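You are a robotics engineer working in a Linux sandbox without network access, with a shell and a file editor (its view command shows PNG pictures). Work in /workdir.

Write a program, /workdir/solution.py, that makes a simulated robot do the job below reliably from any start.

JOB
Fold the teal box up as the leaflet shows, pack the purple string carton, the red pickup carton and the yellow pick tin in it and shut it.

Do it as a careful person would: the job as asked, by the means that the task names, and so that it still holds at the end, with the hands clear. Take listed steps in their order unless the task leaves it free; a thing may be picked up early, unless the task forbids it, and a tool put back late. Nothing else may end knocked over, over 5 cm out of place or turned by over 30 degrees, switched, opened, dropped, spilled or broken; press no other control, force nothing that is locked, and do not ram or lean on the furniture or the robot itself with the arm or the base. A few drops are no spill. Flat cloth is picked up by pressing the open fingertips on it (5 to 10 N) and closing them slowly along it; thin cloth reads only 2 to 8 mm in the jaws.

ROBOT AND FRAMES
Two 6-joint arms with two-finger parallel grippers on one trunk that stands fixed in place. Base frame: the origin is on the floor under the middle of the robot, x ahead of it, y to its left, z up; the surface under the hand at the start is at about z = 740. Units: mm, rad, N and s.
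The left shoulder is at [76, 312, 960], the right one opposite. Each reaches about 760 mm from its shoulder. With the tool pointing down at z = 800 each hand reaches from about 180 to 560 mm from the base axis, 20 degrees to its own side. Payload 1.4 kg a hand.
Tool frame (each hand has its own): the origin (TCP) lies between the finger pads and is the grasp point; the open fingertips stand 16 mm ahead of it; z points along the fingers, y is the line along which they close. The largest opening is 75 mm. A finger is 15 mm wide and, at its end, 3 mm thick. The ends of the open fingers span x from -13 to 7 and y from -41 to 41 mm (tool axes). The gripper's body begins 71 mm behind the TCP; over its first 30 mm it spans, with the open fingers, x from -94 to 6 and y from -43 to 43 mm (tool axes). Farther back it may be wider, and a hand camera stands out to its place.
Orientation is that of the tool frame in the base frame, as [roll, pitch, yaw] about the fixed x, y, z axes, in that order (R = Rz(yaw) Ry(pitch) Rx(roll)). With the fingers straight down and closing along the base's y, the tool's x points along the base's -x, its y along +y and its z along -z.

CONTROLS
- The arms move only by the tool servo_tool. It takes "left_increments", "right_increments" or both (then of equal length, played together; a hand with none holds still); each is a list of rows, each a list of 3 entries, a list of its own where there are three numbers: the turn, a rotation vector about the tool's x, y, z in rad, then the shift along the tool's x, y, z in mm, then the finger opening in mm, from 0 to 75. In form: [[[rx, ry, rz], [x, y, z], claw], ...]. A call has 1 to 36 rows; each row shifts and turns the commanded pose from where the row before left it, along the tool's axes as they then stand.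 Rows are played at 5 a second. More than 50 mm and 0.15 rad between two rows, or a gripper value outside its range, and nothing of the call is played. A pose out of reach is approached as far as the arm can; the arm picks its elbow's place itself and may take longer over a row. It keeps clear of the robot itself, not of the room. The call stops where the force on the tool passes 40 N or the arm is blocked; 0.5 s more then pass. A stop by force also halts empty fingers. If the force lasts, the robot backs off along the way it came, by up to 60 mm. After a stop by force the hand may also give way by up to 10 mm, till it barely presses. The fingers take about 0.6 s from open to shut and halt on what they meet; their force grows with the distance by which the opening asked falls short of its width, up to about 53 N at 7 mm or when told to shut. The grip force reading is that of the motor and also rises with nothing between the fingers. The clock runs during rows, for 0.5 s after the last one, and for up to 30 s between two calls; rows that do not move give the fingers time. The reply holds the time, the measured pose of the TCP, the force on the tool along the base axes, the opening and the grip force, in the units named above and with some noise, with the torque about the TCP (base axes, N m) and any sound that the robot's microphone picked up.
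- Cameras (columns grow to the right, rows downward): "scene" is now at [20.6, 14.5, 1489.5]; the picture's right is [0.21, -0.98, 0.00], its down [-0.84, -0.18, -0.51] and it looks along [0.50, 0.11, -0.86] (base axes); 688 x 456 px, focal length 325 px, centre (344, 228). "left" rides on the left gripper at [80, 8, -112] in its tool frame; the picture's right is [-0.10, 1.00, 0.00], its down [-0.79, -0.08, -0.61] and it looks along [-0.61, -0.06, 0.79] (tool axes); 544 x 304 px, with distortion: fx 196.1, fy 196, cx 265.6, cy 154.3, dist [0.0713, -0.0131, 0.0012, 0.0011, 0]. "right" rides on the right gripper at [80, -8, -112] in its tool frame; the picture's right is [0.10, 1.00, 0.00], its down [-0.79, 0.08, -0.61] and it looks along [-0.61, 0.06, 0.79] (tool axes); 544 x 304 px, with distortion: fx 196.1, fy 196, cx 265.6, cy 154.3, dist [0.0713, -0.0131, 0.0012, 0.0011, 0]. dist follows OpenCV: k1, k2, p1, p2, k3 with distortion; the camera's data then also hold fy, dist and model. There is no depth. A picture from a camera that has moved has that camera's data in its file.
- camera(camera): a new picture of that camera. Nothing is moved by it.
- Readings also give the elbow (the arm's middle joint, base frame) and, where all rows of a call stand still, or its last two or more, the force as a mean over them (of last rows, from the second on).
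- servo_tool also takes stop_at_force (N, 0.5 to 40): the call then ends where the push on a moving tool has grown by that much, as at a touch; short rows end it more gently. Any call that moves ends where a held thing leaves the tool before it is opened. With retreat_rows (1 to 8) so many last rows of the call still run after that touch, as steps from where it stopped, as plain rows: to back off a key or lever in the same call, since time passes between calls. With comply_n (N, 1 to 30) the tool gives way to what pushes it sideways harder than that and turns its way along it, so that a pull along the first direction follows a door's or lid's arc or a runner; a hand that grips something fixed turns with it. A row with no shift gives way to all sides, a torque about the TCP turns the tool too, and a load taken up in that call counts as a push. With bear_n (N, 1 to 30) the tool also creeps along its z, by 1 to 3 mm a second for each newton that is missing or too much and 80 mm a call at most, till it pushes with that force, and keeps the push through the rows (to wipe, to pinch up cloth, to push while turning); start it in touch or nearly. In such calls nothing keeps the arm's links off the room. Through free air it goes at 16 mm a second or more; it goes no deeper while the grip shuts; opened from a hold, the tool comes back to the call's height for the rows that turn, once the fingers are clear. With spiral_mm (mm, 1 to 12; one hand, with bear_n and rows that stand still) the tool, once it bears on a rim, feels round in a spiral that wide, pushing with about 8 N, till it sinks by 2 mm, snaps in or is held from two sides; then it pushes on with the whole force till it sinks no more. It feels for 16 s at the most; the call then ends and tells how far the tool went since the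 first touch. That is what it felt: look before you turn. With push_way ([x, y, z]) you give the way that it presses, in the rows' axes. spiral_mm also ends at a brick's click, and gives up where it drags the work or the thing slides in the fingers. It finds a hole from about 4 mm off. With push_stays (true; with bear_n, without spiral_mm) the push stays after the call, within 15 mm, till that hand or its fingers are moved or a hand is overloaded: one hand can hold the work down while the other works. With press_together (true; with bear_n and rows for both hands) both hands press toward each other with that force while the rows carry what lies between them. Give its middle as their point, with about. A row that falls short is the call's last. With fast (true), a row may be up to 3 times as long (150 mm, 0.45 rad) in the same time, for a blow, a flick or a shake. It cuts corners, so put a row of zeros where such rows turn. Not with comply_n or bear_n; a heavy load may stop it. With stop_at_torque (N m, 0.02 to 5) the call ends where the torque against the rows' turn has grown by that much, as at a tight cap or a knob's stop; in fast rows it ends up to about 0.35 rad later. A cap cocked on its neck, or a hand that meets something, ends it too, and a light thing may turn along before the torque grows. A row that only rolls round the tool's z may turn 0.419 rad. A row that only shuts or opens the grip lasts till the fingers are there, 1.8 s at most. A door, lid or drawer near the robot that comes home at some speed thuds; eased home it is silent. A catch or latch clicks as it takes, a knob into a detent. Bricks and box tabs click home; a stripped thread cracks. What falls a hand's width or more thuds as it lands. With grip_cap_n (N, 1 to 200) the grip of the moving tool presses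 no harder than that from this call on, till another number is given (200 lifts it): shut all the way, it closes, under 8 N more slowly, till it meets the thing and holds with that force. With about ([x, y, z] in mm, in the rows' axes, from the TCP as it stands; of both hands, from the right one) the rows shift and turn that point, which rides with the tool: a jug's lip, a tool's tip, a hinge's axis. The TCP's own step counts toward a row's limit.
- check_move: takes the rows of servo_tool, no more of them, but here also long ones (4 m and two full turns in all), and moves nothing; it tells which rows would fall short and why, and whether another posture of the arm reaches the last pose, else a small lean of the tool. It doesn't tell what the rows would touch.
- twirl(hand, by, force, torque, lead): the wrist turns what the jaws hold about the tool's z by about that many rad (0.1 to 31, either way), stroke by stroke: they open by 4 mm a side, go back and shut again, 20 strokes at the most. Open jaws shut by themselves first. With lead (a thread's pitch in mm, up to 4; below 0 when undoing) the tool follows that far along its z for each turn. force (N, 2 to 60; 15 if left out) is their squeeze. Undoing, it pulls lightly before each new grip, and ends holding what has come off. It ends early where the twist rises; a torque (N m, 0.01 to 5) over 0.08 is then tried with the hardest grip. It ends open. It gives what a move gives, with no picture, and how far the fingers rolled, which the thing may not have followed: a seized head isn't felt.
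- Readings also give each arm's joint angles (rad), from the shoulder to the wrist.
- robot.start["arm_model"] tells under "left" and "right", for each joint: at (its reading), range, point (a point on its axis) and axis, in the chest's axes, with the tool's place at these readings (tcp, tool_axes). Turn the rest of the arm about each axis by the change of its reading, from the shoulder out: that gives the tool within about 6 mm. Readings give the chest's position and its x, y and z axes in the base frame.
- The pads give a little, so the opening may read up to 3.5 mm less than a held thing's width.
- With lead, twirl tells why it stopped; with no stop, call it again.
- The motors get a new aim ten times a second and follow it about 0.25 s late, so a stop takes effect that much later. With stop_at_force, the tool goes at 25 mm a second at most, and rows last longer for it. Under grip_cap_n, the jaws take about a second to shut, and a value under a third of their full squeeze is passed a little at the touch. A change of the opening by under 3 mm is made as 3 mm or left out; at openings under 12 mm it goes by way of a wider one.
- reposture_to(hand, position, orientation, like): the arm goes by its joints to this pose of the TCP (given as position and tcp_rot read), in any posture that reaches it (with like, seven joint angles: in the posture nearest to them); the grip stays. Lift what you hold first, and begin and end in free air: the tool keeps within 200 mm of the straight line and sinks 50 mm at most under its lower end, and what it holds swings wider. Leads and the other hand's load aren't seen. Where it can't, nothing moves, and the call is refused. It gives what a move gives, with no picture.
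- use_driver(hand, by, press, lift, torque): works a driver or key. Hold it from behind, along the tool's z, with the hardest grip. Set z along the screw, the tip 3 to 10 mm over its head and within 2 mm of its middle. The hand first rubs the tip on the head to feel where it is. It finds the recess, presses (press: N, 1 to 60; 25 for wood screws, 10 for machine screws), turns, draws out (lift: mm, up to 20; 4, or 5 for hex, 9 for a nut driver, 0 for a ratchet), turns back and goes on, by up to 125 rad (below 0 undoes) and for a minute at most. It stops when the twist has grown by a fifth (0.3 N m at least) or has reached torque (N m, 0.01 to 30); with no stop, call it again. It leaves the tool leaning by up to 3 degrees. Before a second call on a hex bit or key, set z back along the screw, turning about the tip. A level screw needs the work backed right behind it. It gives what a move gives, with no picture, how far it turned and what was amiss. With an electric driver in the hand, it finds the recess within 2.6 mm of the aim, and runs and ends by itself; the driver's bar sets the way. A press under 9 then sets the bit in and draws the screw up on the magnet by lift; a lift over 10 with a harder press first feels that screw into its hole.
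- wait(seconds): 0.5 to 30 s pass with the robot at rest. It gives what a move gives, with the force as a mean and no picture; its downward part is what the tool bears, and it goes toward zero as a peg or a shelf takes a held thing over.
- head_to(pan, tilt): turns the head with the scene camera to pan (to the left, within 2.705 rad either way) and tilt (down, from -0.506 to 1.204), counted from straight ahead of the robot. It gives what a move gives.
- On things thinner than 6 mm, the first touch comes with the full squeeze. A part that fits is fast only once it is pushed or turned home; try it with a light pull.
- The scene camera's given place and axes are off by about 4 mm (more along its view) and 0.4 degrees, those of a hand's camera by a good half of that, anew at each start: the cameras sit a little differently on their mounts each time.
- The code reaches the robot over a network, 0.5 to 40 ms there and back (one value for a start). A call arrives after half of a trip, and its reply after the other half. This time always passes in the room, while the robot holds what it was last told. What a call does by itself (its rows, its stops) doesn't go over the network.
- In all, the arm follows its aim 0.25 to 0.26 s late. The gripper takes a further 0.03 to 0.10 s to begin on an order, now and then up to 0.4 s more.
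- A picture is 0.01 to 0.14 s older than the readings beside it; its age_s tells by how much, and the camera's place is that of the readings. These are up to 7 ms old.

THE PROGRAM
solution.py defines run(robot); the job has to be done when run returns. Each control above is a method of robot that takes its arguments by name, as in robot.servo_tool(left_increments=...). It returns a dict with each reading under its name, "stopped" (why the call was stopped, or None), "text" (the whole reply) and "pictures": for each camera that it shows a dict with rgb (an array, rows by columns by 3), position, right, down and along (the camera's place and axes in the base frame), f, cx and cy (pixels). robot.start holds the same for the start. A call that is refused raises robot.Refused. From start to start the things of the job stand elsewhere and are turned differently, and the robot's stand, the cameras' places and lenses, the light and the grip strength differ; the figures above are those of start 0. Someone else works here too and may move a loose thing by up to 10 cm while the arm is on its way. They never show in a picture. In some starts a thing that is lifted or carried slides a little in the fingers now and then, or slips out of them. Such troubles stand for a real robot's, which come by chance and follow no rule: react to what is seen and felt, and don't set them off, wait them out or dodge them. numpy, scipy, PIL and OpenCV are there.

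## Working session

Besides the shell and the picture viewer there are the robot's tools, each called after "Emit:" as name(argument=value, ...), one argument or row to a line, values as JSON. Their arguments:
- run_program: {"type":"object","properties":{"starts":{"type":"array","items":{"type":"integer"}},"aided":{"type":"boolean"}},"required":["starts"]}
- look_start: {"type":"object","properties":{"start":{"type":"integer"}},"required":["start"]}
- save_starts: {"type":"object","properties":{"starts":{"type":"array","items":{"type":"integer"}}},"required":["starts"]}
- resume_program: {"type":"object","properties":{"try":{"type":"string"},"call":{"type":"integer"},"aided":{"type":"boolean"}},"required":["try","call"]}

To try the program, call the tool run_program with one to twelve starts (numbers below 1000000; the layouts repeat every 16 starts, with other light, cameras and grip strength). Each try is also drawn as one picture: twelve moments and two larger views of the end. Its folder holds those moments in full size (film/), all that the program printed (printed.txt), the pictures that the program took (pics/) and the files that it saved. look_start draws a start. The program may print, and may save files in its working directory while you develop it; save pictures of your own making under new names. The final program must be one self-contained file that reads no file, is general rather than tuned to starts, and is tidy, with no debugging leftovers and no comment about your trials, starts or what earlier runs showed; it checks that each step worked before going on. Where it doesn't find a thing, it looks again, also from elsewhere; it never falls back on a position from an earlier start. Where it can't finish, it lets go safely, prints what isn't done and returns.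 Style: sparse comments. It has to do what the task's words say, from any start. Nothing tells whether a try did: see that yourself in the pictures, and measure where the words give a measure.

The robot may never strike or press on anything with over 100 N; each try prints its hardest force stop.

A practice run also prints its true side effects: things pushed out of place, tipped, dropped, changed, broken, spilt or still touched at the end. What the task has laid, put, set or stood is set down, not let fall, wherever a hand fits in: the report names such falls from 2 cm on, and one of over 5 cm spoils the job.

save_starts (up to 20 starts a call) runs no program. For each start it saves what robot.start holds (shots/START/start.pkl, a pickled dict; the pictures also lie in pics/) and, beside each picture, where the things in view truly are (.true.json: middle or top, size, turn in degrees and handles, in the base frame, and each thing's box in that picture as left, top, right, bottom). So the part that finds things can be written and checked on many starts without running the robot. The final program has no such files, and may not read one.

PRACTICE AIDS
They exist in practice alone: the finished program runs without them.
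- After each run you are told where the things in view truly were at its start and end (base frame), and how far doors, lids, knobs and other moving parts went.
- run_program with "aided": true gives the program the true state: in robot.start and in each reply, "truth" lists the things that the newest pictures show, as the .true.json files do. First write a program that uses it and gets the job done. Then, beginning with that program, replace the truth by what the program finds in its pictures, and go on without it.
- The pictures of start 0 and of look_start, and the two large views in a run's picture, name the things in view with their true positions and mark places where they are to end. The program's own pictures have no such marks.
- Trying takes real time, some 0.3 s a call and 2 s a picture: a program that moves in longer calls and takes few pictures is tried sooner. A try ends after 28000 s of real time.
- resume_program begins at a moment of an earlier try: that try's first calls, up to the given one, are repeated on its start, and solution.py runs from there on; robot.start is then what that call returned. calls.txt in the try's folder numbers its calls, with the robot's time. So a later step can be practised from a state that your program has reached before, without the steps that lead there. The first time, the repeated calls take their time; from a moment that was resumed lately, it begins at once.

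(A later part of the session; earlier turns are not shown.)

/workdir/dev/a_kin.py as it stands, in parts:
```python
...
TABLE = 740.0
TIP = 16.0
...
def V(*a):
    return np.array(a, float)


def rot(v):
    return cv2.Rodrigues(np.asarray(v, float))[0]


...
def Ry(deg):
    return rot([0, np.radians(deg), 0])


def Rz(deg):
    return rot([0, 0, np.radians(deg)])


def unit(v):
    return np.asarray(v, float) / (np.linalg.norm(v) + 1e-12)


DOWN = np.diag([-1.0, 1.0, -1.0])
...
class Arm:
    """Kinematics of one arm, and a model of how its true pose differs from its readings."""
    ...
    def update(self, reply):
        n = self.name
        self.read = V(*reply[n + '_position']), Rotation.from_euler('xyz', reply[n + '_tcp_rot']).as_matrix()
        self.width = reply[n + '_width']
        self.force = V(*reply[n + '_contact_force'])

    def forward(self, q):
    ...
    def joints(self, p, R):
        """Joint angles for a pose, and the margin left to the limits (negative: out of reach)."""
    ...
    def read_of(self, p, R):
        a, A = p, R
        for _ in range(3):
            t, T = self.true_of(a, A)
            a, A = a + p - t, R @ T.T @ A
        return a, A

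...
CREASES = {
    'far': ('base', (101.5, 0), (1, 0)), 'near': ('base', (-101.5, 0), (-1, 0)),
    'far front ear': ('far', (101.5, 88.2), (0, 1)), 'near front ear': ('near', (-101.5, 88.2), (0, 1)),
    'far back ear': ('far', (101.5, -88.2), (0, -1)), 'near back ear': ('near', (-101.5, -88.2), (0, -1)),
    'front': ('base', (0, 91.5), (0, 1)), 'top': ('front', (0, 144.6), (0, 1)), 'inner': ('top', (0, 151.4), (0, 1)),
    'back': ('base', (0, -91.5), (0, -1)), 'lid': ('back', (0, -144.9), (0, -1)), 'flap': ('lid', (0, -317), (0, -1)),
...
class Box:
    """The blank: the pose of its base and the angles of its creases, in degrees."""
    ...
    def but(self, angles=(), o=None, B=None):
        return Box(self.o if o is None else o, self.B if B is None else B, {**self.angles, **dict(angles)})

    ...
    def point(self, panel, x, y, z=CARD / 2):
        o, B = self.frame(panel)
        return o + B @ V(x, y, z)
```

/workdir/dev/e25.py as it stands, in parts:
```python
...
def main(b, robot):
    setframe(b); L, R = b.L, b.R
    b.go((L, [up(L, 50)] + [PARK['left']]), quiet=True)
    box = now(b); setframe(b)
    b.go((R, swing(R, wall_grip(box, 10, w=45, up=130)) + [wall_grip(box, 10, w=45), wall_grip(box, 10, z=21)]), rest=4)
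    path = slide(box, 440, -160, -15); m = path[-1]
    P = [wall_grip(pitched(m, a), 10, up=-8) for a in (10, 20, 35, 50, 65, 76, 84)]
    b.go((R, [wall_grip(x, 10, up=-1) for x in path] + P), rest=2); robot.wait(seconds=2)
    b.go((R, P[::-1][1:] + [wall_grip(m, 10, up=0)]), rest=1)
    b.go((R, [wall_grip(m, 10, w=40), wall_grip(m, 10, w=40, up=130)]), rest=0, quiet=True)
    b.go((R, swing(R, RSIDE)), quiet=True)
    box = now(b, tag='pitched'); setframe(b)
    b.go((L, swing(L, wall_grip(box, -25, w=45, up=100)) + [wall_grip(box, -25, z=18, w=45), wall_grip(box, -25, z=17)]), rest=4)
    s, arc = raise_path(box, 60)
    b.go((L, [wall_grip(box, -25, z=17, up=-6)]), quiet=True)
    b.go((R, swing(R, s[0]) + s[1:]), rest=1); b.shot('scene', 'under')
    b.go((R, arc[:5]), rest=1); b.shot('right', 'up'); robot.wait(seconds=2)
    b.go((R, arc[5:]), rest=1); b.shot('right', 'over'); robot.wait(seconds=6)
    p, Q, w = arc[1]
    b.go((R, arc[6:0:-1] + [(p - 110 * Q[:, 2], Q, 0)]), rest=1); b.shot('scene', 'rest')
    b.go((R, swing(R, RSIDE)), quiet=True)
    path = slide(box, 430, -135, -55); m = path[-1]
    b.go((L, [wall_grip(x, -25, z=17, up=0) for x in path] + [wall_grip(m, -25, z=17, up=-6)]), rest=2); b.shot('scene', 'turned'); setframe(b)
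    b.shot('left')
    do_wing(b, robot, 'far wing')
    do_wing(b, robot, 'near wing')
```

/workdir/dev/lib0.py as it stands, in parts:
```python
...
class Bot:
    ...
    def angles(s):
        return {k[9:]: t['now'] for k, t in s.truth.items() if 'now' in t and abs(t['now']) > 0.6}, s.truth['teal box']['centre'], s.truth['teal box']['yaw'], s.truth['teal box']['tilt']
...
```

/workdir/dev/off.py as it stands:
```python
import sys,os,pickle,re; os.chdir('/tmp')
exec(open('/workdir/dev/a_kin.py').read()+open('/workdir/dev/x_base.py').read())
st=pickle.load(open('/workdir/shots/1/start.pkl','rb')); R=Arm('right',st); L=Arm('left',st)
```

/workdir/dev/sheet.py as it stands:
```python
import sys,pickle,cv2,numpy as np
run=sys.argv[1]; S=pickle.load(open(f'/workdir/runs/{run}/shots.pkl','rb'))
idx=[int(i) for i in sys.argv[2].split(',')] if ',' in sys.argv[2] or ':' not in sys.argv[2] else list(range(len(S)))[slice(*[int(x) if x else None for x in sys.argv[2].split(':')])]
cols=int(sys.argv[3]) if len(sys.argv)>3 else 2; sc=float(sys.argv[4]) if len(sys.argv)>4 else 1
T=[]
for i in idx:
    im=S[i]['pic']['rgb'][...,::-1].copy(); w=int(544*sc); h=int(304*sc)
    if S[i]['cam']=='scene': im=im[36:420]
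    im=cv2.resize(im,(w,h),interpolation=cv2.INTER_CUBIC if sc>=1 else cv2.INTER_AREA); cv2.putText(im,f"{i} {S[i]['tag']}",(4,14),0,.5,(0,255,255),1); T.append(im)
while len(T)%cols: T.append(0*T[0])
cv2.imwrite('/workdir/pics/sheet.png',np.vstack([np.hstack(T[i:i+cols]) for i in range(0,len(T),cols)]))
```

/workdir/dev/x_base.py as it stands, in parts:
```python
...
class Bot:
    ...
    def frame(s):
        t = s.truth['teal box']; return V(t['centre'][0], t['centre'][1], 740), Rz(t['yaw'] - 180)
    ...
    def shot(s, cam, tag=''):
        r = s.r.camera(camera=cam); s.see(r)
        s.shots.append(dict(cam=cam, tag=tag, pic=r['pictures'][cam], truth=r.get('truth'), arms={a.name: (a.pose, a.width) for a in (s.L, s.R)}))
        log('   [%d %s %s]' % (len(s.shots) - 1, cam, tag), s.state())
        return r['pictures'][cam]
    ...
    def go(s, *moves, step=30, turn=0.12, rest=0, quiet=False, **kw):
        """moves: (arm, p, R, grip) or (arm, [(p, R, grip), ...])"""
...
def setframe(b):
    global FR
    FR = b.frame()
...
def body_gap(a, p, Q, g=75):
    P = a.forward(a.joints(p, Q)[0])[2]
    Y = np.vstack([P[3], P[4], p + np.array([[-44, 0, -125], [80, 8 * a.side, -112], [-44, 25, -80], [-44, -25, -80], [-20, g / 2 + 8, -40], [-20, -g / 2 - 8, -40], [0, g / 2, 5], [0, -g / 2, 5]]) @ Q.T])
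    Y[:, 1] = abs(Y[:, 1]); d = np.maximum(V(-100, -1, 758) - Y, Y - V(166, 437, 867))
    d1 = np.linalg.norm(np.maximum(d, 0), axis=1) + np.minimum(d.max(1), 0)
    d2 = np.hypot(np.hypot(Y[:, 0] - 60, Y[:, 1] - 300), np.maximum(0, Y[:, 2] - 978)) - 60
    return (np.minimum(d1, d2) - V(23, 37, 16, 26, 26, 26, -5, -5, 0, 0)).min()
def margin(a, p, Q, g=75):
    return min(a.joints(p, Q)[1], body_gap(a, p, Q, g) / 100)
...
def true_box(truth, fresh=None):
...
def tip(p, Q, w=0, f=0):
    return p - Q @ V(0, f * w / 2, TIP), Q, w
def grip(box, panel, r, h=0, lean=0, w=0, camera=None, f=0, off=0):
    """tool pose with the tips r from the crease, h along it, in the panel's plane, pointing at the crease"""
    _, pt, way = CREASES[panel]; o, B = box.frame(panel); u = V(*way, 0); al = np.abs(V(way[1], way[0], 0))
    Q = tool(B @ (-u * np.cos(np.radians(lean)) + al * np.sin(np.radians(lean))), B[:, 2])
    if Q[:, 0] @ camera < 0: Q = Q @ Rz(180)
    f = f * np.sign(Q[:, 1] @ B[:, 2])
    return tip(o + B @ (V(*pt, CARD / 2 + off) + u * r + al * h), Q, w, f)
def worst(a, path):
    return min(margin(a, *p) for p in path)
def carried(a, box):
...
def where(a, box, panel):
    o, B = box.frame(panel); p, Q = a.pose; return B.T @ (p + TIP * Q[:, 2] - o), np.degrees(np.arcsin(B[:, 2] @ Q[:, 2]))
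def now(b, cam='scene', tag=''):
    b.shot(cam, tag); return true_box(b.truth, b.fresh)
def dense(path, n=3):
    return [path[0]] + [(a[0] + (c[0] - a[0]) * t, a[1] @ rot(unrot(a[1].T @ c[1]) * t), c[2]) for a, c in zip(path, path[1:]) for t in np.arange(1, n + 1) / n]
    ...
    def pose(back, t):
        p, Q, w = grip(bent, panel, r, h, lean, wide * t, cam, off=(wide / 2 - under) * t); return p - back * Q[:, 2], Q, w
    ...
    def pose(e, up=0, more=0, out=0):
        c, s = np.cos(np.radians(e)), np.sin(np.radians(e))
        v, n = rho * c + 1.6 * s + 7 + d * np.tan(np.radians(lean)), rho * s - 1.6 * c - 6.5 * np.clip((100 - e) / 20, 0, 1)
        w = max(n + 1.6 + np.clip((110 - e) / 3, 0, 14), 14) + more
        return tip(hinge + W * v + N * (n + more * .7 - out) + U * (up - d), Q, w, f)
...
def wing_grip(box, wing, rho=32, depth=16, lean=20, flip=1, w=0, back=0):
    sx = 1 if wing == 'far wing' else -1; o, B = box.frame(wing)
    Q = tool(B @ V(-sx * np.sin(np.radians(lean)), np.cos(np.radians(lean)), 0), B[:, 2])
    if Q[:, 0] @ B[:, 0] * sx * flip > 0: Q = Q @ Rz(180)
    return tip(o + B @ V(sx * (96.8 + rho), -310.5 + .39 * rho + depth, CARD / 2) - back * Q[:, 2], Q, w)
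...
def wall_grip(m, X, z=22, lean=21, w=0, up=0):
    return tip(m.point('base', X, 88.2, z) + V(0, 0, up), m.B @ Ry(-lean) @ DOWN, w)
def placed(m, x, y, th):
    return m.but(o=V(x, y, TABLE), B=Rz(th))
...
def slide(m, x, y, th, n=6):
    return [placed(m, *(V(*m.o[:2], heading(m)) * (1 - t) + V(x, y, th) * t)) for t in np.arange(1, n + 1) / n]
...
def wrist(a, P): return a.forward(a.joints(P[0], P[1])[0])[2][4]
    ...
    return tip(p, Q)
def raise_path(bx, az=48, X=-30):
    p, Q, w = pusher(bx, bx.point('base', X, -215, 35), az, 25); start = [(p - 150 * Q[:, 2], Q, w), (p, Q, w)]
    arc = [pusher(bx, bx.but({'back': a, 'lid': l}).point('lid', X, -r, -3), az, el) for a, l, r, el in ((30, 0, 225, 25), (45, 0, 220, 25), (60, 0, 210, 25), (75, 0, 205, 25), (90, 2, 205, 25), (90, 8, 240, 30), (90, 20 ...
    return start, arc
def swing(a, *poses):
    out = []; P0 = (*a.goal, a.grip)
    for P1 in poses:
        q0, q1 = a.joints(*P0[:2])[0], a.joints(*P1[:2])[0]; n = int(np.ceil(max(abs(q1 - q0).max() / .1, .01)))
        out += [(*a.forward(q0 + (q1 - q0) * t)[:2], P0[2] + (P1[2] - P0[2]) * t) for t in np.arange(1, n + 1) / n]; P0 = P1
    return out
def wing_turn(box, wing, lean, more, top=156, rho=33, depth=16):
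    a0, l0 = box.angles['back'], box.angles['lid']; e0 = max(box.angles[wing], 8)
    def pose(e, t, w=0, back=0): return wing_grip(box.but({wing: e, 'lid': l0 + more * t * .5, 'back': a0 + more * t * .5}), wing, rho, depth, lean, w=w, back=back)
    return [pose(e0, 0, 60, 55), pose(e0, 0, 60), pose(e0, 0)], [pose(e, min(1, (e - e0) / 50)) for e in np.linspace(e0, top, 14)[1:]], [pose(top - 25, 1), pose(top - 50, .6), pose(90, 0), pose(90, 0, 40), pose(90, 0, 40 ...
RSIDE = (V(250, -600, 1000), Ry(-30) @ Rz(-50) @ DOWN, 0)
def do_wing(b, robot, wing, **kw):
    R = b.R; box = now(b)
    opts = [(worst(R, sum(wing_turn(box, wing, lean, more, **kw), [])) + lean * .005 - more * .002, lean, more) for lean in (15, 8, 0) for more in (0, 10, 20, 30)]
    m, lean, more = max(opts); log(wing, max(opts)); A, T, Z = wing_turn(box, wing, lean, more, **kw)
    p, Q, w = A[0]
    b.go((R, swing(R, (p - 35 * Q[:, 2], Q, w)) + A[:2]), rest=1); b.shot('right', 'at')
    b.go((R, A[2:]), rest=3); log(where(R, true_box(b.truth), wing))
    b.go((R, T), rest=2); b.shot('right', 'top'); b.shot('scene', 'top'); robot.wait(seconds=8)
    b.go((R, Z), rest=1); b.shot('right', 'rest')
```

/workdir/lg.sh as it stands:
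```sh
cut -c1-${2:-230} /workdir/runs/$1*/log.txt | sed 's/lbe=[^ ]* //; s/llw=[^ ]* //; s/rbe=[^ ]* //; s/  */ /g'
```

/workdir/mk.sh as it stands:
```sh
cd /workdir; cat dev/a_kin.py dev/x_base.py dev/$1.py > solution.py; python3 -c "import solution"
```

View /workdir/pics/sheet.png

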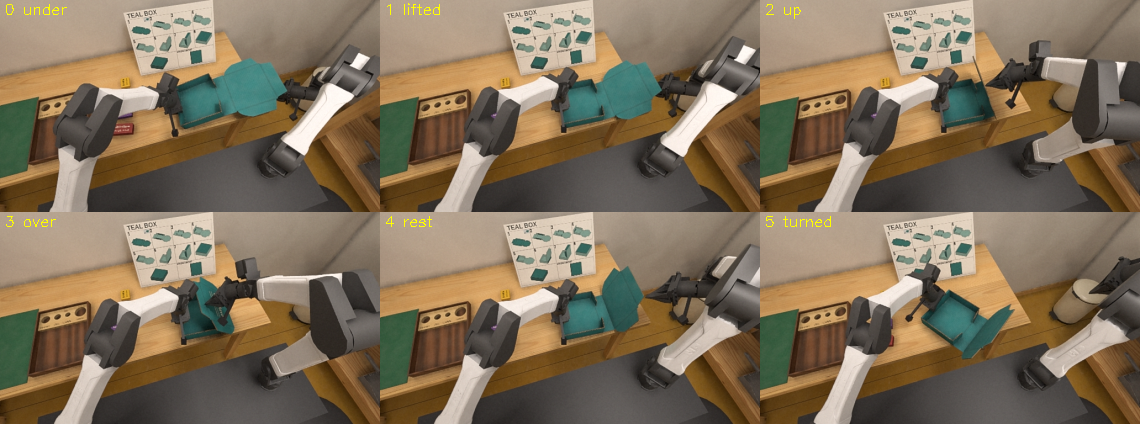

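```bash
cd /workdir; cat >> dev/x_base.py <<'EOF'
def eased(a, pose, want=.15):
    p, Q, w = pose; t = p + TIP * Q[:, 2]; u = unit(V(p[1] - 300 * a.side, 60 - p[0], 0)); best = None
    for k in range(0, 60, 3):
        A = rot(u * np.radians(k)) @ Q; P = tip(t, A, w); m = margin(a, *a.read_of(*P[:2]), w)
        if m > want: return P
        if best is None or m > best[0]: best = m, P
    return best[1]
def up(a, d, w=None):
    p, Q = a.goal; return eased(a, (p + V(0, 0, d), Q, a.grip if w is None else w))
EOF
sed -i 's/\[up(L, 50)\] + \[PARK\[.left.\]\]/swing(L, up(L, 50), PARK["left"])/; s/swing(R, wall_grip(box, 10, w=45, up=130))/swing(R, eased(R, wall_grip(box, 10, w=45, up=130)))/; s/wall_grip(m, 10, w=40, up=130)/eased(R, wall_grip(m, 10, w=40, up=130))/; s/swing(L, wall_grip(box, -25, w=45, up=100)) + \[/swing(L, eased(L, wall_grip(box, -25, w=45, up=100))) + [eased(L, wall_grip(box, -25, w=45, up=50)), /' dev/e25.py; sh mk.sh e25
```

```text
(no output)
```

Emit:
resume_program(
  try="061_start1",
  call=283,
  aided=true,
)

```text
start 1: the program ran to its end; ended at 556 s after 12 calls; force stops 0; side effects: order box front is still touched; order box inner is still touched; picture: runs/064_start1/film.png
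truly, at the start (base frame, mm): teal box middle [424.0, -125.0, 741.0], turned -177.0 degrees; purple string carton middle [483.0, 184.0, 750.0], turned -95.0 degrees; teal box inside top [424.0, -127.0, 743.0], turned -177.0 degrees; red pickup carton middle [396.0, 186.0, 753.0], turned -102.0 degrees; yellow pick tin middle [656.0, 148.0, 749.0], turned -2.0 degrees; teal box right side middle [296.0, -132.0, 741.0], turned to -0.0 degrees (shut 90.0, open 0.0); teal box right front ear middle [290.0, -14.0, 741.0], turned to -0.0 degrees (shut 90.0, open 0.0); teal box right back ear middle [302.0, -249.0, 741.0], turned to 0.0 degrees (shut 90.0, open 0.0); teal box front wall middle [418.0, -7.0, 741.0], turned to -0.0 degrees (shut 90.0, open 0.0); teal box wall top middle [416.0, 23.0, 741.0], turned to -0.0 degrees (shut 90.0, open 0.0); teal box inner wall middle [415.0, 52.0, 741.0], turned to -0.0 degrees (shut 90.0, open 0.0); teal box back wall middle [430.0, -243.0, 741.0], turned to -0.0 degrees (shut 90.0, open 0.0); caddy middle [500.0, 440.0, 756.0], turned -90.0 degrees; teal box right lid wing middle [318.0, -366.0, 741.0], turned to 0.0 degrees (shut 90.0, open 0.0); teal box left side middle [552.0, -118.0, 741.0], turned to 0.0 degrees (shut 90.0, open 0.0); teal box left front ear middle [546.0, -1.0, 741.0], turned to -0.0 degrees (shut 90.0, open 0.0)
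truly, at the end (base frame, mm): teal box middle [442.0, -163.0, 742.0], turned 165.0 degrees; purple string carton middle [483.0, 184.0, 750.0], turned -95.0 degrees; teal box inside top [442.0, -165.0, 743.0], turned 165.0 degrees; red pickup carton middle [396.0, 186.0, 753.0], turned -102.0 degrees; yellow pick tin middle [656.0, 148.0, 749.0], turned -2.0 degrees; teal box inner wall middle [464.0, -81.0, 769.0], turned to 96.2 degrees (shut 90.0, open 0.0); teal box front wall middle [466.0, -74.0, 768.0], turned to 89.6 degrees (shut 90.0, open 0.0); teal box wall top middle [465.0, -78.0, 795.0], turned to 84.3 degrees (shut 90.0, open 0.0); teal box right lid wing middle [273.0, -343.0, 810.0], turned to 0.1 degrees (shut 90.0, open 0.0); teal box lid flap middle [363.0, -462.0, 860.0], turned to 0.0 degrees (shut 90.0, open 0.0); teal box lid middle [387.0, -370.0, 808.0], turned to -0.2 degrees (shut 90.0, open 0.0); teal box right side middle [344.0, -137.0, 768.0], turned to 89.0 degrees (shut 90.0, open 0.0); teal box left side middle [541.0, -189.0, 768.0], turned to 89.0 degrees (shut 90.0, open 0.0); teal box right back ear middle [349.0, -233.0, 769.0], turned to 83.2 degrees (shut 90.0, open 0.0); teal box back wall middle [413.0, -274.0, 754.0], turned to 28.6 degrees (shut 90.0, open 0.0); teal box left back ear middle [489.0, -270.0, 769.0], turned to 83.1 degrees (shut 90.0, open 0.0)
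truly, parts that move: teal box right side turns from 90 (shut) to 0 (open) degrees: -0 at the start, -0 to 89 on the way, 89 at the end; teal box right front ear turns from 90 (shut) to 0 (open) degrees: -0 at the start, -0 to -0 on the way, -0 at the end; teal box right back ear turns from 90 (shut) to 0 (open) degrees: 0 at the start, 0 to 89.1 on the way, 83.2 at the end; teal box front wall turns from 90 (shut) to 0 (open) degrees: -0 at the start, -0 to 90.4 on the way, 89.6 at the end; teal box wall top turns from 90 (shut) to 0 (open) degrees: -0 at the start, -0 to 86.6 on the way, 84.3 at the end; teal box inner wall turns from 90 (shut) to 0 (open) degrees: -0 at the start, -0 to 96.2 on the way, 96.2 at the end; teal box back wall turns from 90 (shut) to 0 (open) degrees: -0 at the start, -0 to 82.9 on the way, 28.6 at the end; teal box right lid wing turns from 90 (shut) to 0 (open) degrees: 0 at the start, 0 to 0.1 on the way, 0.1 at the end
```

```bash
cd /workdir; sh lg.sh 064; python3 dev/sheet.py 064_start1 1:19 4 0.55
```

```text
 [0 scene ] fw=89.6? iw=93.1? lfe=89.6? ls=89.0 rfe=89.6? rs=89.0 wt=86.3 box [383.0, -215.0, 741.0] -179.0 tilt 0
522 right tip [11.5 88.8 19.4] err [ 1.3 0.6 -1.5] rot [ 0.1 -0.6 0.4] F [-0. -0.1 1.8] w 8.7 
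528 right tip [ 46.5 -38.2 183.6] err [4.7 0.1 9.3] rot [ 0.2 -1.3 0.4] F [ 2.2 -0.3 5.7] w 8.7 
534 right tip [ 94.9 135.3 20.5] err [ 2.8 -0.7 -1.3] rot [ 0. -1.1 0.2] F [-2.4 -1.6 1.5] w 8.7 
 [1 scene pitched] bw=28.8 fw=89.6? iw=93.1? lfe=89.6? ls=89.0? rfe=89.6? rs=89.0? wt=86.3? box [442.0, -163.0, 741.0] 165.0 tilt 0
551 left tip [-23.4 87.4 20.9] err [ 1.6 -0.6 4. ] rot [-0.3 -0.2 -0. ] F [-2.3 1.7 0.6] w 8.7 
556 right tip [ -66.6 -280.2 64. ] err [0. 0. 0.] rot [0. 0. 0.] F [ 0.7 -2.1 -1. ] w 0.0 ["right hand out of reach, approached as far as the arm can: row 15 (row 15: the arm would meet the robot's body; short by 23.0 mm and 0.0
UNFINISHED 
```

```bash
cd /workdir; cat >> dev/x_base.py <<'EOF'
SHAPES = {'base': [(100, 90), (100, -90), (-100, -90), (-100, 90)], 'far': [(103, 88), (155, 88), (155, -88), (103, -88)],
    'far front ear': [(104.5, 90), (104.5, 147.7), (143, 147.7), (153.1, 130), (153.1, 90)], 'front': [(-101, 93), (-101, 144), (101, 144), (101, 93)],
    'inner': [(-99, 152), (-96, 203), (96, 203), (99, 152)], 'back': [(-101, -93), (101, -93), (101, -144), (-101, -144)],
    'lid': [(-96, -146), (96, -146), (96, -316), (-96, -316)], 'flap': [(-92.6, -318), (92.6, -318), (80.8, -362), (-80.8, -362)],
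    'far wing': [(98, -150), (113, -156.2), (128, -173), (142, -198), (142, -293), (97.5, -310.5)]}
SHAPES['far back ear'] = [(x, -y) for x, y in SHAPES['far front ear']]
SHAPES.update({k.replace('far', 'near'): [(-x, y) for x, y in v] for k, v in SHAPES.items() if 'far' in k})
def cloud(box):
    out = []
    for k, S in SHAPES.items():
        S = np.array(S, float); c = S.mean(0); o, B = box.frame(k)
        E = np.vstack([np.linspace(a, e, int(np.linalg.norm(e - a) / 20) + 1, endpoint=False) for a, e in zip(S, np.roll(S, -1, 0))])
        E = np.vstack([E] + [c + (E[::2] - c) * t for t in ((.7, .35) if k in ('base', 'lid') else ())]); out.append(o + np.c_[E, np.full(len(E), 1.6)] @ B.T)
    return np.vstack(out)
def balls(a, q, g):
    p, Q, P, _ = a.forward(q); h = g / 2
    T = np.array([[-44, 0, -125, 30], [80, 8 * a.side, -112, 28], [30, 0, -112, 20]] + [[x, s * y, z, r] for s in (1, -1) for x, y, z, r in ((-70, 22, -85, 26), (-18, 22, -85, 26), (-12, h + 10, -40, 18), (-50, h + 12, -50, 16), (-3, h + 4, -12, 11), (0, h, 9, 7))], float)
    return np.vstack([p + T[:, :3] @ Q.T, np.linspace(P[2], P[3], 5), P[4]]), np.r_[T[:, 3], [40] * 6]
def route(b, a, pose, box, room=22):
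    other = b.L if a is b.R else b.R; X = cloud(box); O, r = balls(other, other.joints(*other.goal)[0], other.grip); g = max(a.grip, pose[2])
    def gap(q):
        C, s = balls(a, q, g); d = np.linalg.norm(C[:, None] - X, axis=2).min(1) - s
        return min(d.min(), (C[:, 2] - s).min() - TABLE - 25, (np.linalg.norm(C[:, None] - O, axis=2) - r - s[:, None]).min() - 35, room + body_gap(a, *a.forward(q)[:2], g) - 12)
    q0, q1 = a.joints(*a.goal)[0], a.joints(*pose[:2])[0]; g0, g1 = gap(q0), gap(q1); rng = np.random.default_rng(0)
    vias = np.clip((q0 + q1) / 2 + rng.normal(size=(400, 6)) * rng.uniform(.1, .8, (400, 1)), a.LIMITS[:, 0] + .15, a.LIMITS[:, 1] - .15)
    cost = np.linalg.norm(vias - q0, axis=1) + np.linalg.norm(vias - q1, axis=1)
    for k, via in enumerate([(q0 + q1) / 2] + list(vias[cost.argsort()])):
        path = np.vstack([np.linspace(u, v, int(abs(v - u).max() / .08) + 2)[1:] for u, v in ((q0, via), (via, q1))])
        if all(gap(q) > min(room, g0 + 40 * abs(q - q0).max() - 3, g1 + 40 * abs(q - q1).max() - 3) for q in path[rng.permutation(len(path))]):
            log('   route', a.name, k, len(path), 'ends %.0f %.0f' % (g0, g1)); return [(*a.forward(q)[:2], pose[2]) for q in path]
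    log('no route', g0, g1); raise Unfinished
EOF
python3 - <<'EOF'
import re
s=open('/workdir/dev/x_base.py').read()
s=s.replace("b.go((R, swing(R, (p - 35 * Q[:, 2], Q, w)) + A[:2]), rest=1)","b.go((R, route(b, R, A[0], box) + A[1:2]), rest=1)")
open('/workdir/dev/x_base.py','w').write(s)
s=open('/workdir/dev/e25.py').read()
a=s.index("    b.go((L, swing(L, up"); c=s.index("    s, arc = raise_path")
s=s[:a]+"    box = now(b); setframe(b)\n"+s[c:]
s=s.replace("061_start1","064_start1").replace("swing(R, s[0])","route(b, R, s[0], box)").replace("    b.go((R, swing(R, RSIDE)), quiet=True)\n","    b.go((R, route(b, R, RSIDE, true_box(b.truth))), quiet=True)\n")
open('/workdir/dev/e26.py','w').write(s)
EOF
cat > /tmp/t1.py <<'EOF'
exec(open('/workdir/dev/off.py').read())
import time
log=print
class B: pass
b=B(); S=pickle.load(open('/workdir/runs/064_start1/states.pkl','rb')); k=max(S); print(k)
b.L,b.R=Arm.__new__(Arm),Arm.__new__(Arm); b.L.__dict__,b.R.__dict__,b.truth=pickle.loads(S[k]); box=true_box(b.truth)
s,arc=raise_path(box,60); t=time.time(); P=route(b,b.R,s[0],box); print(time.time()-t)
for p in P: print(p[0],round(margin(b.R,*p),2))
EOF
python3 /tmp/t1.py; tail -4 runs/064_start1/calls.txt; sh mk.sh e26
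```

```text
552.1
   route right 0 8 ends 179 29
0.009889602661132812
[ 251.8 -587.9  971.8] 0.34
[ 252.8 -573.9  946.1] 0.33
[ 253.2 -558.3  922.9] 0.32
[ 253.2 -541.6  902.3] 0.31
[ 252.9 -523.9  884.3] 0.31
[ 252.3 -505.8  868.8] 0.3
[ 251.7 -487.5  855.9] 0.29
[ 251.  -469.3  845.2] 0.27
292 543.6 s camera
293 551.4 s servo_tool
294 552.1 s servo_tool
295 555.6 s servo_tool
```

```bash
cd /workdir; python3 - <<'EOF'
s=open('/workdir/dev/x_base.py').read()
s=s.replace("def raise_path(bx, az=48, X=-30):","def raise_path(bx, az=48, X=-30):").replace("start = [(p - 150 * Q[:, 2], Q, w), (p, Q, w)]","start = [(p - 90 * Q[:, 2], Q, w), (p, Q, w)]").replace("bx.point('base', X, -215, 35)","bx.point('base', X, -222, 42)")
s=s.replace("min(margin(a, *p) for p in path)","min(margin(a, *p) for p in dense(path))")
open('/workdir/dev/x_base.py','w').write(s)
EOF
cat > /tmp/t1.py <<'EOF'
exec(open('/workdir/dev/off.py').read())
base = dict.fromkeys(CREASES, 0.)
for c in ((442,-163,-15),(442,-163,-5)):
  for az in (48,60,70):
   for X in (-30,10,40):
    bx=Box(V(*c[:2],740),Rz(c[2]),base); s,a=raise_path(bx,az,X); print(c,az,X,V(*[margin(R,*x) for x in dense(s)+a])*10, margin(L,*wall_grip(bx,-25)))
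EOF
python3 /tmp/t1.py
```

```text
(442, -163, -15) 48 -30 [-2.6 -2.6 -0.3  2.   2.3  3.   3.4  2.9  2.5  3.4  4.5  6.2] 0.4505949685719429
(442, -163, -15) 48 10 [-1.   1.3  3.6  4.6  4.8  5.2  4.9  4.4  4.1  4.9  6.   7.7] 0.4505949685719429
(442, -163, -15) 48 40 [1.9 4.2 4.4 4.8 5.  5.4 6.  5.7 5.4 6.2 7.2 8.9] 0.4505949685719429
(442, -163, -15) 60 -30 [-0.8 -1.6  0.3  2.3  2.6  3.3  4.3  4.9  4.4  5.2  6.   7.4] 0.4505949685719429
(442, -163, -15) 60 10 [1.5 2.4 4.  4.  4.1 4.2 4.6 5.  5.7 6.7 7.6 9. ] 0.4505949685719429
(442, -163, -15) 60 40 [ 4.2  4.1  4.   4.1  4.1  4.3  4.7  5.1  5.7  6.7  8.  10. ] 0.4505949685719429
(442, -163, -15) 70 -30 [2.6 1.2 1.5 3.  3.3 4.  4.  4.2 4.6 5.6 6.9 8.6] 0.4505949685719429
(442, -163, -15) 70 10 [3.  4.6 4.3 4.1 4.1 4.  4.1 4.3 4.6 5.6 6.9 9. ] 0.4505949685719429
(442, -163, -15) 70 40 [3.  4.5 4.2 4.1 4.  4.  4.1 4.3 4.7 5.6 6.9 9. ] 0.4505949685719429
(442, -163, -5) 48 -30 [0.8 1.9 3.9 4.1 4.1 4.3 4.6 5.1 4.8 5.5 6.1 7.3] 0.49115563142617075
(442, -163, -5) 48 10 [4.1 4.  4.1 4.2 4.3 4.5 4.9 5.4 6.  7.  7.7 8.9] 0.49115563142617075
(442, -163, -5) 48 40 [ 4.   4.   4.1  4.3  4.5  4.7  5.1  5.6  6.2  7.1  8.3 10.2] 0.49115563142617075
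(442, -163, -5) 60 -30 [2.9 4.6 4.4 4.1 4.1 4.  4.  4.2 4.5 5.6 6.9 8.7] 0.49115563142617075
(442, -163, -5) 60 10 [3.2 4.4 4.2 4.  4.  4.  4.1 4.3 4.7 5.7 6.9 9.1] 0.49115563142617075
(442, -163, -5) 60 40 [3.4 4.2 4.1 4.  4.  4.1 4.2 4.4 4.8 5.8 7.  9. ] 0.49115563142617075
(442, -163, -5) 70 -30 [0.  1.5 3.  4.7 4.5 4.3 4.1 4.  4.1 5.  6.1 8.3] 0.49115563142617075
(442, -163, -5) 70 10 [-0.5  1.1  2.8  4.4  4.3  4.2  4.   4.   4.1  5.1  6.2  8.3] 0.49115563142617075
(442, -163, -5) 70 40 [-1.1  0.7  2.4  4.3  4.2  4.1  4.   4.   4.1  5.1  6.2  8.3] 0.49115563142617075
```

```bash
cd /workdir; sed -i 's/raise_path(box, 60)/raise_path(box, 62, 35)/' dev/e26.py; sh mk.sh e26
```

```text
(no output)
```

Emit:
resume_program(
  try="064_start1",
  call=293,
  aided=true,
)

```text
start 1: the program ran to its end; ended at 608 s after 28 calls; force stops 0; side effects: order box front is still touched; order box inner is still touched; picture: runs/065_start1/film.png
truly, at the start (base frame, mm): teal box middle [424.0, -125.0, 741.0], turned -177.0 degrees; purple string carton middle [483.0, 184.0, 750.0], turned -95.0 degrees; teal box inside top [424.0, -127.0, 743.0], turned -177.0 degrees; red pickup carton middle [396.0, 186.0, 753.0], turned -102.0 degrees; yellow pick tin middle [656.0, 148.0, 749.0], turned -2.0 degrees; teal box right side middle [296.0, -132.0, 741.0], turned to -0.0 degrees (shut 90.0, open 0.0); teal box right front ear middle [290.0, -14.0, 741.0], turned to -0.0 degrees (shut 90.0, open 0.0); teal box right back ear middle [302.0, -249.0, 741.0], turned to 0.0 degrees (shut 90.0, open 0.0); teal box front wall middle [418.0, -7.0, 741.0], turned to -0.0 degrees (shut 90.0, open 0.0); teal box wall top middle [416.0, 23.0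, 741.0], turned to -0.0 degrees (shut 90.0, open 0.0); teal box inner wall middle [415.0, 52.0, 741.0], turned to -0.0 degrees (shut 90.0, open 0.0); teal box back wall middle [430.0, -243.0, 741.0], turned to -0.0 degrees (shut 90.0, open 0.0); caddy middle [500.0, 440.0, 756.0], turned -90.0 degrees; teal box right lid wing middle [318.0, -366.0, 741.0], turned to 0.0 degrees (shut 90.0, open 0.0); teal box left side middle [552.0, -118.0, 741.0], turned to 0.0 degrees (shut 90.0, open 0.0); teal box left front ear middle [546.0, -1.0, 741.0], turned to -0.0 degrees (shut 90.0, open 0.0)
truly, at the end (base frame, mm): teal box middle [427.0, -136.0, 741.0], turned 125.0 degrees; purple string carton middle [483.0, 184.0, 750.0], turned -95.0 degrees; teal box inside top [425.0, -137.0, 743.0], turned 125.0 degrees; red pickup carton middle [396.0, 186.0, 753.0], turned -102.0 degrees; yellow pick tin middle [656.0, 148.0, 749.0], turned -2.0 degrees; teal box inner wall middle [496.0, -87.0, 769.0], turned to 96.4 degrees (shut 90.0, open 0.0); teal box front wall middle [502.0, -83.0, 768.0], turned to 89.6 degrees (shut 90.0, open 0.0); teal box wall top middle [499.0, -85.0, 795.0], turned to 84.1 degrees (shut 90.0, open 0.0); teal box right front ear middle [457.0, -26.0, 769.0], turned to 89.6 degrees (shut 90.0, open 0.0); teal box right lid wing middle [206.0, -148.0, 847.0], turned to 0.1 degrees (shut 90.0, open 0.0); teal box right side middle [368.0, -53.0, 768.0], turned to 89.0 degrees (shut 90.0, open 0.0); teal box lid flap middle [219.0, -283.0, 927.0], turned to -8.6 degrees (shut 90.0, open 0.0); teal box left side middle [486.0, -220.0, 768.0], turned to 89.0 degrees (shut 90.0, open 0.0); teal box lid middle [275.0, -243.0, 844.0], turned to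 11.8 degrees (shut 90.0, open 0.0); teal box right back ear middle [311.0, -129.0, 769.0], turned to 85.2 degrees (shut 90.0, open 0.0); teal box back wall middle [335.0, -201.0, 759.0], turned to 40.1 degrees (shut 90.0, open 0.0)
truly, parts that move: teal box right side turns from 90 (shut) to 0 (open) degrees: -0 at the start, -0 to 89 on the way, 89 at the end; teal box right front ear turns from 90 (shut) to 0 (open) degrees: -0 at the start, -0 to 89.6 on the way, 89.6 at the end; teal box right back ear turns from 90 (shut) to 0 (open) degrees: 0 at the start, 0 to 89.1 on the way, 85.2 at the end; teal box front wall turns from 90 (shut) to 0 (open) degrees: -0 at the start, -0 to 90.5 on the way, 89.6 at the end; teal box wall top turns from 90 (shut) to 0 (open) degrees: -0 at the start, -0 to 86.6 on the way, 84.1 at the end; teal box inner wall turns from 90 (shut) to 0 (open) degrees: -0 at the start, -0 to 96.4 on the way, 96.4 at the end; teal box back wall turns from 90 (shut) to 0 (open) degrees: -0 at the start, -0 to 90.5 on the way, 40.1 at the end; teal box right lid wing turns from 90 (shut) to 0 (open) degrees: 0 at the start, 0 to 0.1 on the way, 0.1 at the end
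```

```bash
cd /workdir; sh lg.sh 065; python3 dev/sheet.py 065_start1 1:19 4 0.55
```

```text
 [0 scene ] bw=28.6 fw=89.6 iw=96.2 lfe=89.6? ls=89.0 rfe=89.6? rs=89.0 wt=84.3 box [442.0, -163.0, 742.0] 165.0 tilt 0
 route right 0 8 ends 180 4
556 right tip [ 53.8 -247.7 54.6] err [ 18.1 -25.4 12.6] rot [ 0.4 -4.2 -3.6] F [ 0.9 -12.7 3.2] w 0.0 
 [1 scene under] bw=27.8 fw=90.5 iw=94.4 lfe=89.6? ls=89.0 l=-2.3 lf=-4.8 rfe=89.6? rs=89.0 wt=86.1 box [468.0, -129.0, 742.0] 169.0 tilt 0
559 right tip [ 11.5 -138. 110.3] err [ 2.1 -3.4 -4.9] rot [-0.3 -0.2 -0.4] F [ 0.9 -1.6 -1.2] w 0.0 
 [2 right up] bw=82.2 fw=90.0 iw=96.1 lfe=89.6? ls=89.0? l=5.4 rfe=89.6? rs=89.0 wt=84.4 box [448.0, -158.0, 743.0] 166.0 tilt 0
563 right tip [ 33. -31.1 159.4] err [ 2.7 -10.2 -6. ] rot [-1.5 -0.6 -1.3] F [-1.1 -4.3 0.3] w 0.0 
 [3 right over] bw=90.5 fw=90.4 iw=95.9 lfe=89.6? ls=89.0 l=29.7 lf=-2.6 rfe=89.6? rs=89.0 wt=84.6 box [451.0, -157.0, 744.0] 167.0 tilt 1
574 right tip [ -26.3 -280.9 132.7] err [ 2.4 0. -3.1] rot [ 0.1 -0.7 -0.1] F [-0.5 2.6 0.3] w 0.0 
 [4 scene rest] bw=40.2 fw=89.6 iw=96.4 lfe=89.6? ls=89.0 l=12.5 lf=-1.2 rfe=89.6? rs=89.0 wt=84.2 box [451.0, -157.0, 742.0] 167.0 tilt 0
 route right 0 8 ends 54 197
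579 left tip [13.7 96.4 20.2] err [-1.5 -2.4 9.2] rot [-0.5 -0.3 0.3] F [-6. 1.8 2.7] w 8.7 
 [5 scene turned] bw=39.6 fw=89.6 iw=96.4 lfe=89.6? ls=89.0 l=12.3 lf=-1.2? rfe=89.6? rs=89.0 wt=84.1 box [426.0, -137.0, 742.0] 125.0 tilt 0
 [6 left ] bw=39.6 fw=89.6 iw=96.4 lfe=89.6? ls=89.0 l=12.3 lf=-1.2? rfe=89.6 rs=89.0 wt=84.1 box [426.0, -137.0, 742.0] 125.0 tilt 0
 [7 scene ] bw=39.6 fw=89.6 iw=96.4 lfe=89.6? ls=89.0 l=12.3 lf=-1.2? rfe=89.6 rs=89.0 wt=84.1 box [426.0, -137.0, 742.0] 125.0 tilt 0
far wing (np.float64(0.48284750806365206), 8, 10)
 route right 0 8 ends 197 46
582 right tip [ 130.3 -213. 143. ] err [ 0.7 0.3 -3.1] rot [ 0.2 -0.5 0.3] F [ 0.4 -0.6 1.9] w 60.5 
 [8 right at] bw=39.6? fw=89.6 iw=96.4 lfe=89.6 ls=89.0 l=12.3 lf=-1.2 rfe=89.6 rs=89.0 wt=84.1 box [427.0, -137.0, 742.0] 125.0 tilt 0
583 right tip [ 127.9 -212.7 142.5] err [-1. 1.3 -3.7] rot [ 0.6 0.1 -0.2] F [0.7 0.3 0.7] w 1.9 
(array([ 128. , -278.4, 4. ]), np.float64(-0.34333289130633826))
590 right tip [ 66.4 -183.5 164.1] err [ 0.3 -0.7 -2. ] rot [ 0.7 0.8 -2. ] F [2.7 0.9 2.3] w 2.2 
 [9 right top] bw=43.7 fw=89.6 iw=96.4 lfe=89.6? ls=89.0 l=17.2 lf=-19.9 rfe=89.6 rs=89.0 wt=84.1 box [426.0, -136.0, 742.0] 125.0 tilt 0
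 [10 scene top] bw=43.7 fw=89.6 iw=96.4 lfe=89.6? ls=89.0 l=17.2 lf=-19.9 rfe=89.6 rs=89.0 wt=84.1 box [426.0, -136.0, 742.0] 125.0 tilt 0
602 right tip [ 96.9 -213.8 197.4] err [-0.8 0.3 -5.1] rot [-0. -0.1 0.1] F [-0.8 -0.1 -1. ] w 40.0 
 [11 right rest] bw=40.1 fw=89.6 iw=96.4 lfe=89.6 ls=89.0 l=11.8 lf=-8.6 rfe=89.6 rs=89.0 wt=84.1 box [427.0, -136.0, 741.0] 125.0 tilt 0
 [12 scene ] bw=40.1 fw=89.6 iw=96.4 lfe=89.6 ls=89.0 l=11.8 lf=-8.6 rfe=89.6 rs=89.0 wt=84.1 box [427.0, -136.0, 741.0] 125.0 tilt 0
near wing (np.float64(0.01222591349697709), 15, 0)
 route right 12 27 ends 36 18
608 right tip [-141.3 -239.3 177.9] err [0. 0. 0.] rot [0. 0. 0.] F [-0.1 -0.7 -0.4] w 60.1 ["right hand out of reach, approached as far as the arm can: row 28 (row 28: the arm would meet the robot's body; short by 19.0 mm and 0.
UNFINISHED 
```

View /workdir/pics/sheet.png

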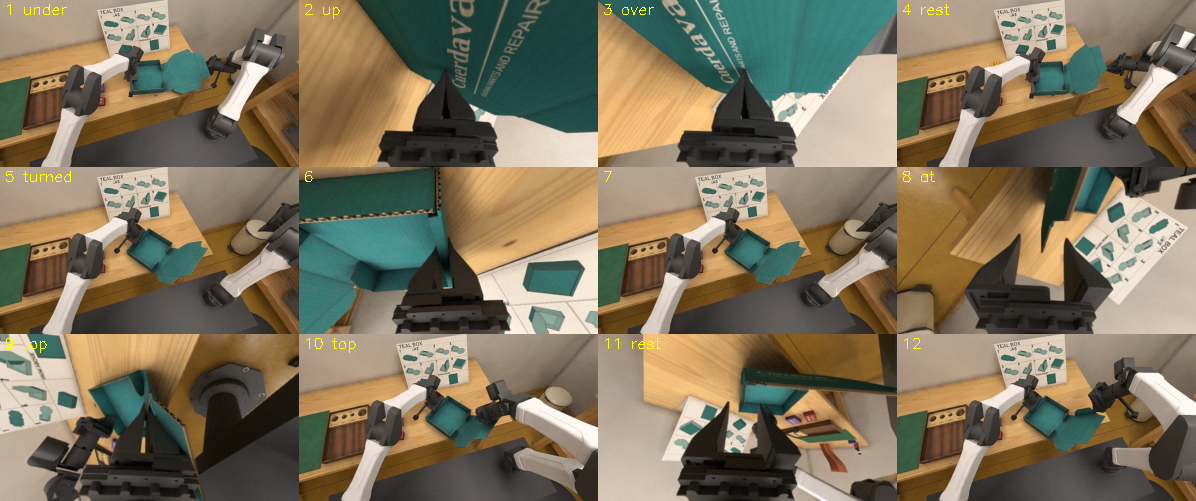

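```bash
cd /workdir; python3 - <<'EOF'
import pickle
S=pickle.load(open('/workdir/runs/065_start1/shots.pkl','rb'))
for i,s in enumerate(S): print(i,s['cam'],s['tag'],[(t['name'][9:],t.get('now')) for t in s['truth'] if 'wing' in t['name']])
EOF
cat runs/065_start1/calls.txt | tail -30
```

```text
0 scene  [('right lid wing', 0.1)]
1 scene under [('left lid wing', 1.0), ('right lid wing', 0.1)]
2 right up [('left lid wing', 1.0), ('right lid wing', 0.1)]
3 right over [('left lid wing', 1.0), ('right lid wing', 0.1)]
4 scene rest [('right lid wing', 0.1), ('left lid wing', 1.0)]
5 scene turned [('right lid wing', 0.1)]
6 left  [('right lid wing', 0.1)]
7 scene  [('right lid wing', 0.1)]
8 right at [('left lid wing', 0.9)]
9 right top [('left lid wing', 153.5)]
10 scene top [('left lid wing', 153.5)]
11 right rest [('left lid wing', 91.3)]
12 scene  [('left lid wing', 91.3)]
292 543.6 s camera
293 551.4 s servo_tool
294 551.4 s camera
295 552.1 s servo_tool
296 556.3 s servo_tool
297 556.3 s camera
298 558.8 s servo_tool
299 558.8 s camera
300 561.3 s wait
301 563.2 s servo_tool
302 563.2 s camera
303 569.8 s wait
304 573.7 s servo_tool
305 573.7 s camera
306 576.5 s servo_tool
307 578.8 s servo_tool
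308 578.8 s camera
309 578.8 s camera
310 578.8 s camera
311 581.7 s servo_tool
312 581.7 s camera
313 583.4 s servo_tool
314 589.6 s servo_tool
315 589.6 s camera
316 589.6 s camera
317 598.1 s wait
318 602.0 s servo_tool
319 602.0 s camera
320 602.0 s camera
321 608.4 s servo_tool
```

```bash
cd /workdir; cat lg.sh
python3 - <<'EOF'
s=open('/workdir/dev/x_base.py').read()
a=s.index("def wing_turn"); c=s.index("SHAPES = ")
s=s[:a]+'''def wing_turn(box, wing, lean, lid, top=156, rho=33, depth=16):
    a0, l0 = box.angles['back'], box.angles['lid']; e0 = max(box.angles[wing], 8)
    def pose(e, l, w=0, back=0): return wing_grip(box.but({wing: e, 'lid': l}), wing, rho, depth, lean, w=w, back=back)
    rest = max(l0, .55 * lid)
    return [pose(e0, l0, 60, 45), pose(e0, l0, 60), pose(e0, l0)], [pose(e, l0 + (lid - l0) * min(1, (e - e0) / 100)) for e in np.linspace(e0, top, 14)[1:]], [pose(top - 25, lid), pose(top - 50, (lid + rest) / 2), pose(90, rest), pose(90, rest, 40), pose(90, rest, 40, 45)]
RSIDE = (V(250, -600, 1000), Ry(-30) @ Rz(-50) @ DOWN, 0)
def apart(b, path):
    return min(np.linalg.norm(wrist(b.R, P) - wrist(b.L, b.L.goal)) for P in path)
def do_wing(b, robot, wing, lids, **kw):
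    R = b.R; box = now(b)
    def score(lean, lid): P = sum(wing_turn(box, wing, lean, lid, **kw), []); return min(worst(R, P), (apart(b, P) - 190) / 100)
    opts = [(round(score(lean, lid) + lean * .005, 2), lean, lid) for lean in (15, 8, 0) for lid in lids]
    m, lean, lid = max(opts); log(wing, str(opts).replace('np.float64', '')); A, T, Z = wing_turn(box, wing, lean, lid, **kw)
    b.go((R, route(b, R, A[0], box) + A[1:2]), rest=1); b.shot('right', 'at')
    b.go((R, A[2:]), rest=3); log(where(R, true_box(b.truth), wing))
    b.go((R, T), rest=2); b.shot('right', 'top'); b.shot('scene', 'top'); robot.wait(seconds=8)
    b.go((R, Z), rest=1); b.shot('right', 'rest')
def flap_turn(box, lean, h, top, total, r=27):
    a0, l0, f0 = (box.angles[k] for k in ('back', 'lid', 'flap')); low = (total - top) / (a0 + l0)
    def pose(f, t, w=0, back=0):
        k = 1 + (low - 1) * t; p, Q, w = grip(box.but({'back': a0 + (l0 + a0) * (k - 1) / 2, 'lid': l0 + (l0 + a0) * (k - 1) / 2, 'flap': f}), 'flap', r, h, lean, w, -box.B[:, 0]); return p - back * Q[:, 2], Q, w
    return [pose(f0 + 5, 0, 65, 50), pose(f0 + 5, 0, 65), pose(f0 + 5, 0)], [pose(f0 + 5 + (top - f0 - 5) * t, t) for t in np.linspace(0, 1, 12)[1:]], [pose(top * .8, .8), pose(top * .6, .4), pose(top * .58, .15), pose(top * .58, .15, 50), pose(top * .58, .15, 50, 45)]
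def do_flap(b, robot, top=120):
    R = b.R; box = now(b)
    def score(*o): P = sum(flap_turn(box, *o), []); return min(worst(R, P), (apart(b, P) - 190) / 100)
    opts = [(round(score(lean, h, top, total), 2), lean, h, top, total) for lean in (0, 15, 30) for h in (10, 40) for total in (top + 15, top + 30)]
    log('flap', str(opts).replace('np.float64', '')); A, T, Z = flap_turn(box, *max(opts)[1:])
    b.go((R, route(b, R, A[0], box) + A[1:2]), rest=1); b.shot('right', 'at')
    b.go((R, A[2:]), rest=3); log(where(R, true_box(b.truth), 'flap'))
    b.go((R, T), rest=2); b.shot('right', 'top'); b.shot('scene', 'top'); robot.wait(seconds=6)
    b.go((R, Z), rest=1); b.shot('right', 'rest')
'''+s[c:]
open('/workdir/dev/x_base.py','w').write(s)
EOF
cat > dev/e27.py <<'EOF'
RESUME = '065_start1'
def main(b, robot):
    setframe(b); L, R = b.L, b.R
    do_wing(b, robot, 'far wing', (50,))
    do_wing(b, robot, 'near wing', (28, 36))
    box = now(b); b.go((R, route(b, R, RSIDE, box)), quiet=True)
    path = slide(box, 420, -140, -10); m = path[-1]
    b.go((L, [wall_grip(x, -25, z=17, up=0) for x in path] + [wall_grip(m, -25, z=17, up=-6)]), rest=2); b.shot('scene', 'turned'); setframe(b)
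    do_flap(b, robot)
    box = now(b); b.go((R, route(b, R, RSIDE, box)), quiet=True); now(b)
EOF
cat > /tmp/t1.py <<'EOF'
exec(open('/workdir/dev/off.py').read())
log=print
class B: pass
b=B(); S=pickle.load(open('/workdir/runs/065_start1/states.pkl','rb')); k=min(S,key=lambda c:abs(c-578.8))
b.L,b.R=Arm.__new__(Arm),Arm.__new__(Arm); b.L.__dict__,b.R.__dict__,b.truth=pickle.loads(S[k])
base = dict.fromkeys(CREASES, 0.)
box=Box(V(427,-137,740),Rz(-55),{**base,'back':40,'lid':12})
for wing,bx,lids in (('far wing',box,(40,50,60)),('near wing',box.but({'lid':28,'back':43}),(28,36))):
  for lid in lids:
    for lean in (0,8,15):
        P=sum(wing_turn(bx,wing,lean,lid),[]); print(wing,lid,lean,round(worst(b.R,P),2),int(apart(b,P)))
for c in ((420,-140,-10),(420,-140,0)):
  box=placed(box,*c).but({'lid':28,'back':43,'flap':-8}); b.L.aim=b.L.read_of(*wall_grip(box,-25,z=17)[:2])
  for lean in (0,15,30):
    for h in (10,40):
      for total in (135,150):
        P=sum(flap_turn(box,lean,h,120,total),[]); print(c,lean,h,total,round(worst(b.R,P),2),int(apart(b,P)))
C,s=balls(b.L,b.L.joints(*b.L.goal)[0],8)
for l in (20,30,37,45): print(l,(np.linalg.norm(C[:,None]-cloud(box.but({'back':90,'lid':l,'flap':0}))[-400:],axis=2).min(1)-s).round())
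EOF
python3 /tmp/t1.py; sed -i 's/| sed.*//' lg.sh; cat lg.sh
```

```text
cut -c1-${2:-230} /workdir/runs/$1*/log.txt | sed 's/lbe=[^ ]* //; s/llw=[^ ]* //; s/rbe=[^ ]* //; s/  */ /g'
far wing 40 0 0.5 290
far wing 40 8 0.44 267
far wing 40 15 0.35 246
far wing 50 0 0.35 247
far wing 50 8 0.24 223
far wing 50 15 0.13 201
far wing 60 0 0.13 205
far wing 60 8 -0.01 180
far wing 60 15 -0.14 158
near wing 28 0 0.46 306
near wing 28 8 0.39 285
near wing 28 15 0.28 265
near wing 36 0 0.46 271
near wing 36 8 0.39 250
near wing 36 15 0.28 230
(420, -140, -10) 0 10 135 -0.28 236
(420, -140, -10) 0 10 150 -0.35 222
(420, -140, -10) 0 40 135 -0.4 250
(420, -140, -10) 0 40 150 -0.51 237
(420, -140, -10) 15 10 135 0.11 219
(420, -140, -10) 15 10 150 0.05 200
(420, -140, -10) 15 40 135 0.1 228
(420, -140, -10) 15 40 150 0.04 210
(420, -140, -10) 30 10 135 0.51 212
(420, -140, -10) 30 10 150 0.45 199
(420, -140, -10) 30 40 135 0.55 215
(420, -140, -10) 30 40 150 0.48 202
(420, -140, 0) 0 10 135 -0.42 236
(420, -140, 0) 0 10 150 -0.42 222
(420, -140, 0) 0 40 135 -0.48 250
(420, -140, 0) 0 40 150 -0.48 237
(420, -140, 0) 15 10 135 0.13 219
(420, -140, 0) 15 10 150 0.13 200
(420, -140, 0) 15 40 135 0.09 228
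(420, -140, 0) 15 40 150 0.09 210
(420, -140, 0) 30 10 135 0.54 212
(420, -140, 0) 30 10 150 0.54 199
(420, -140, 0) 30 40 135 0.54 215
(420, -140, 0) 30 40 150 0.54 202
20 [102.  79. 104. 110.  91.  55.  80.  32.  15.  95.  91.  55.  79.  33.  16. 301. 241. 183. 128.  80.  79.]
30 [ 72.  79. 100. 108.  91.  55.  80.  32.  15.  70.  80.  55.  79.  33.  16. 280. 219. 159. 102.  51.  42.]
37 [ 51.  79.  81.  87.  91.  55.  80.  32.  15.  52.  63.  55.  79.  33.  16. 270. 208. 148.  90.  38.  15.]
45 [ 22.  70.  57.  61.  74.  55.  80.  32.  15.  28.  43.  55.  70.  33.  16. 264. 203. 143.  86.  37. -13.]
cut -c1-${2:-230} /workdir/runs/$1*/log.txt 
```

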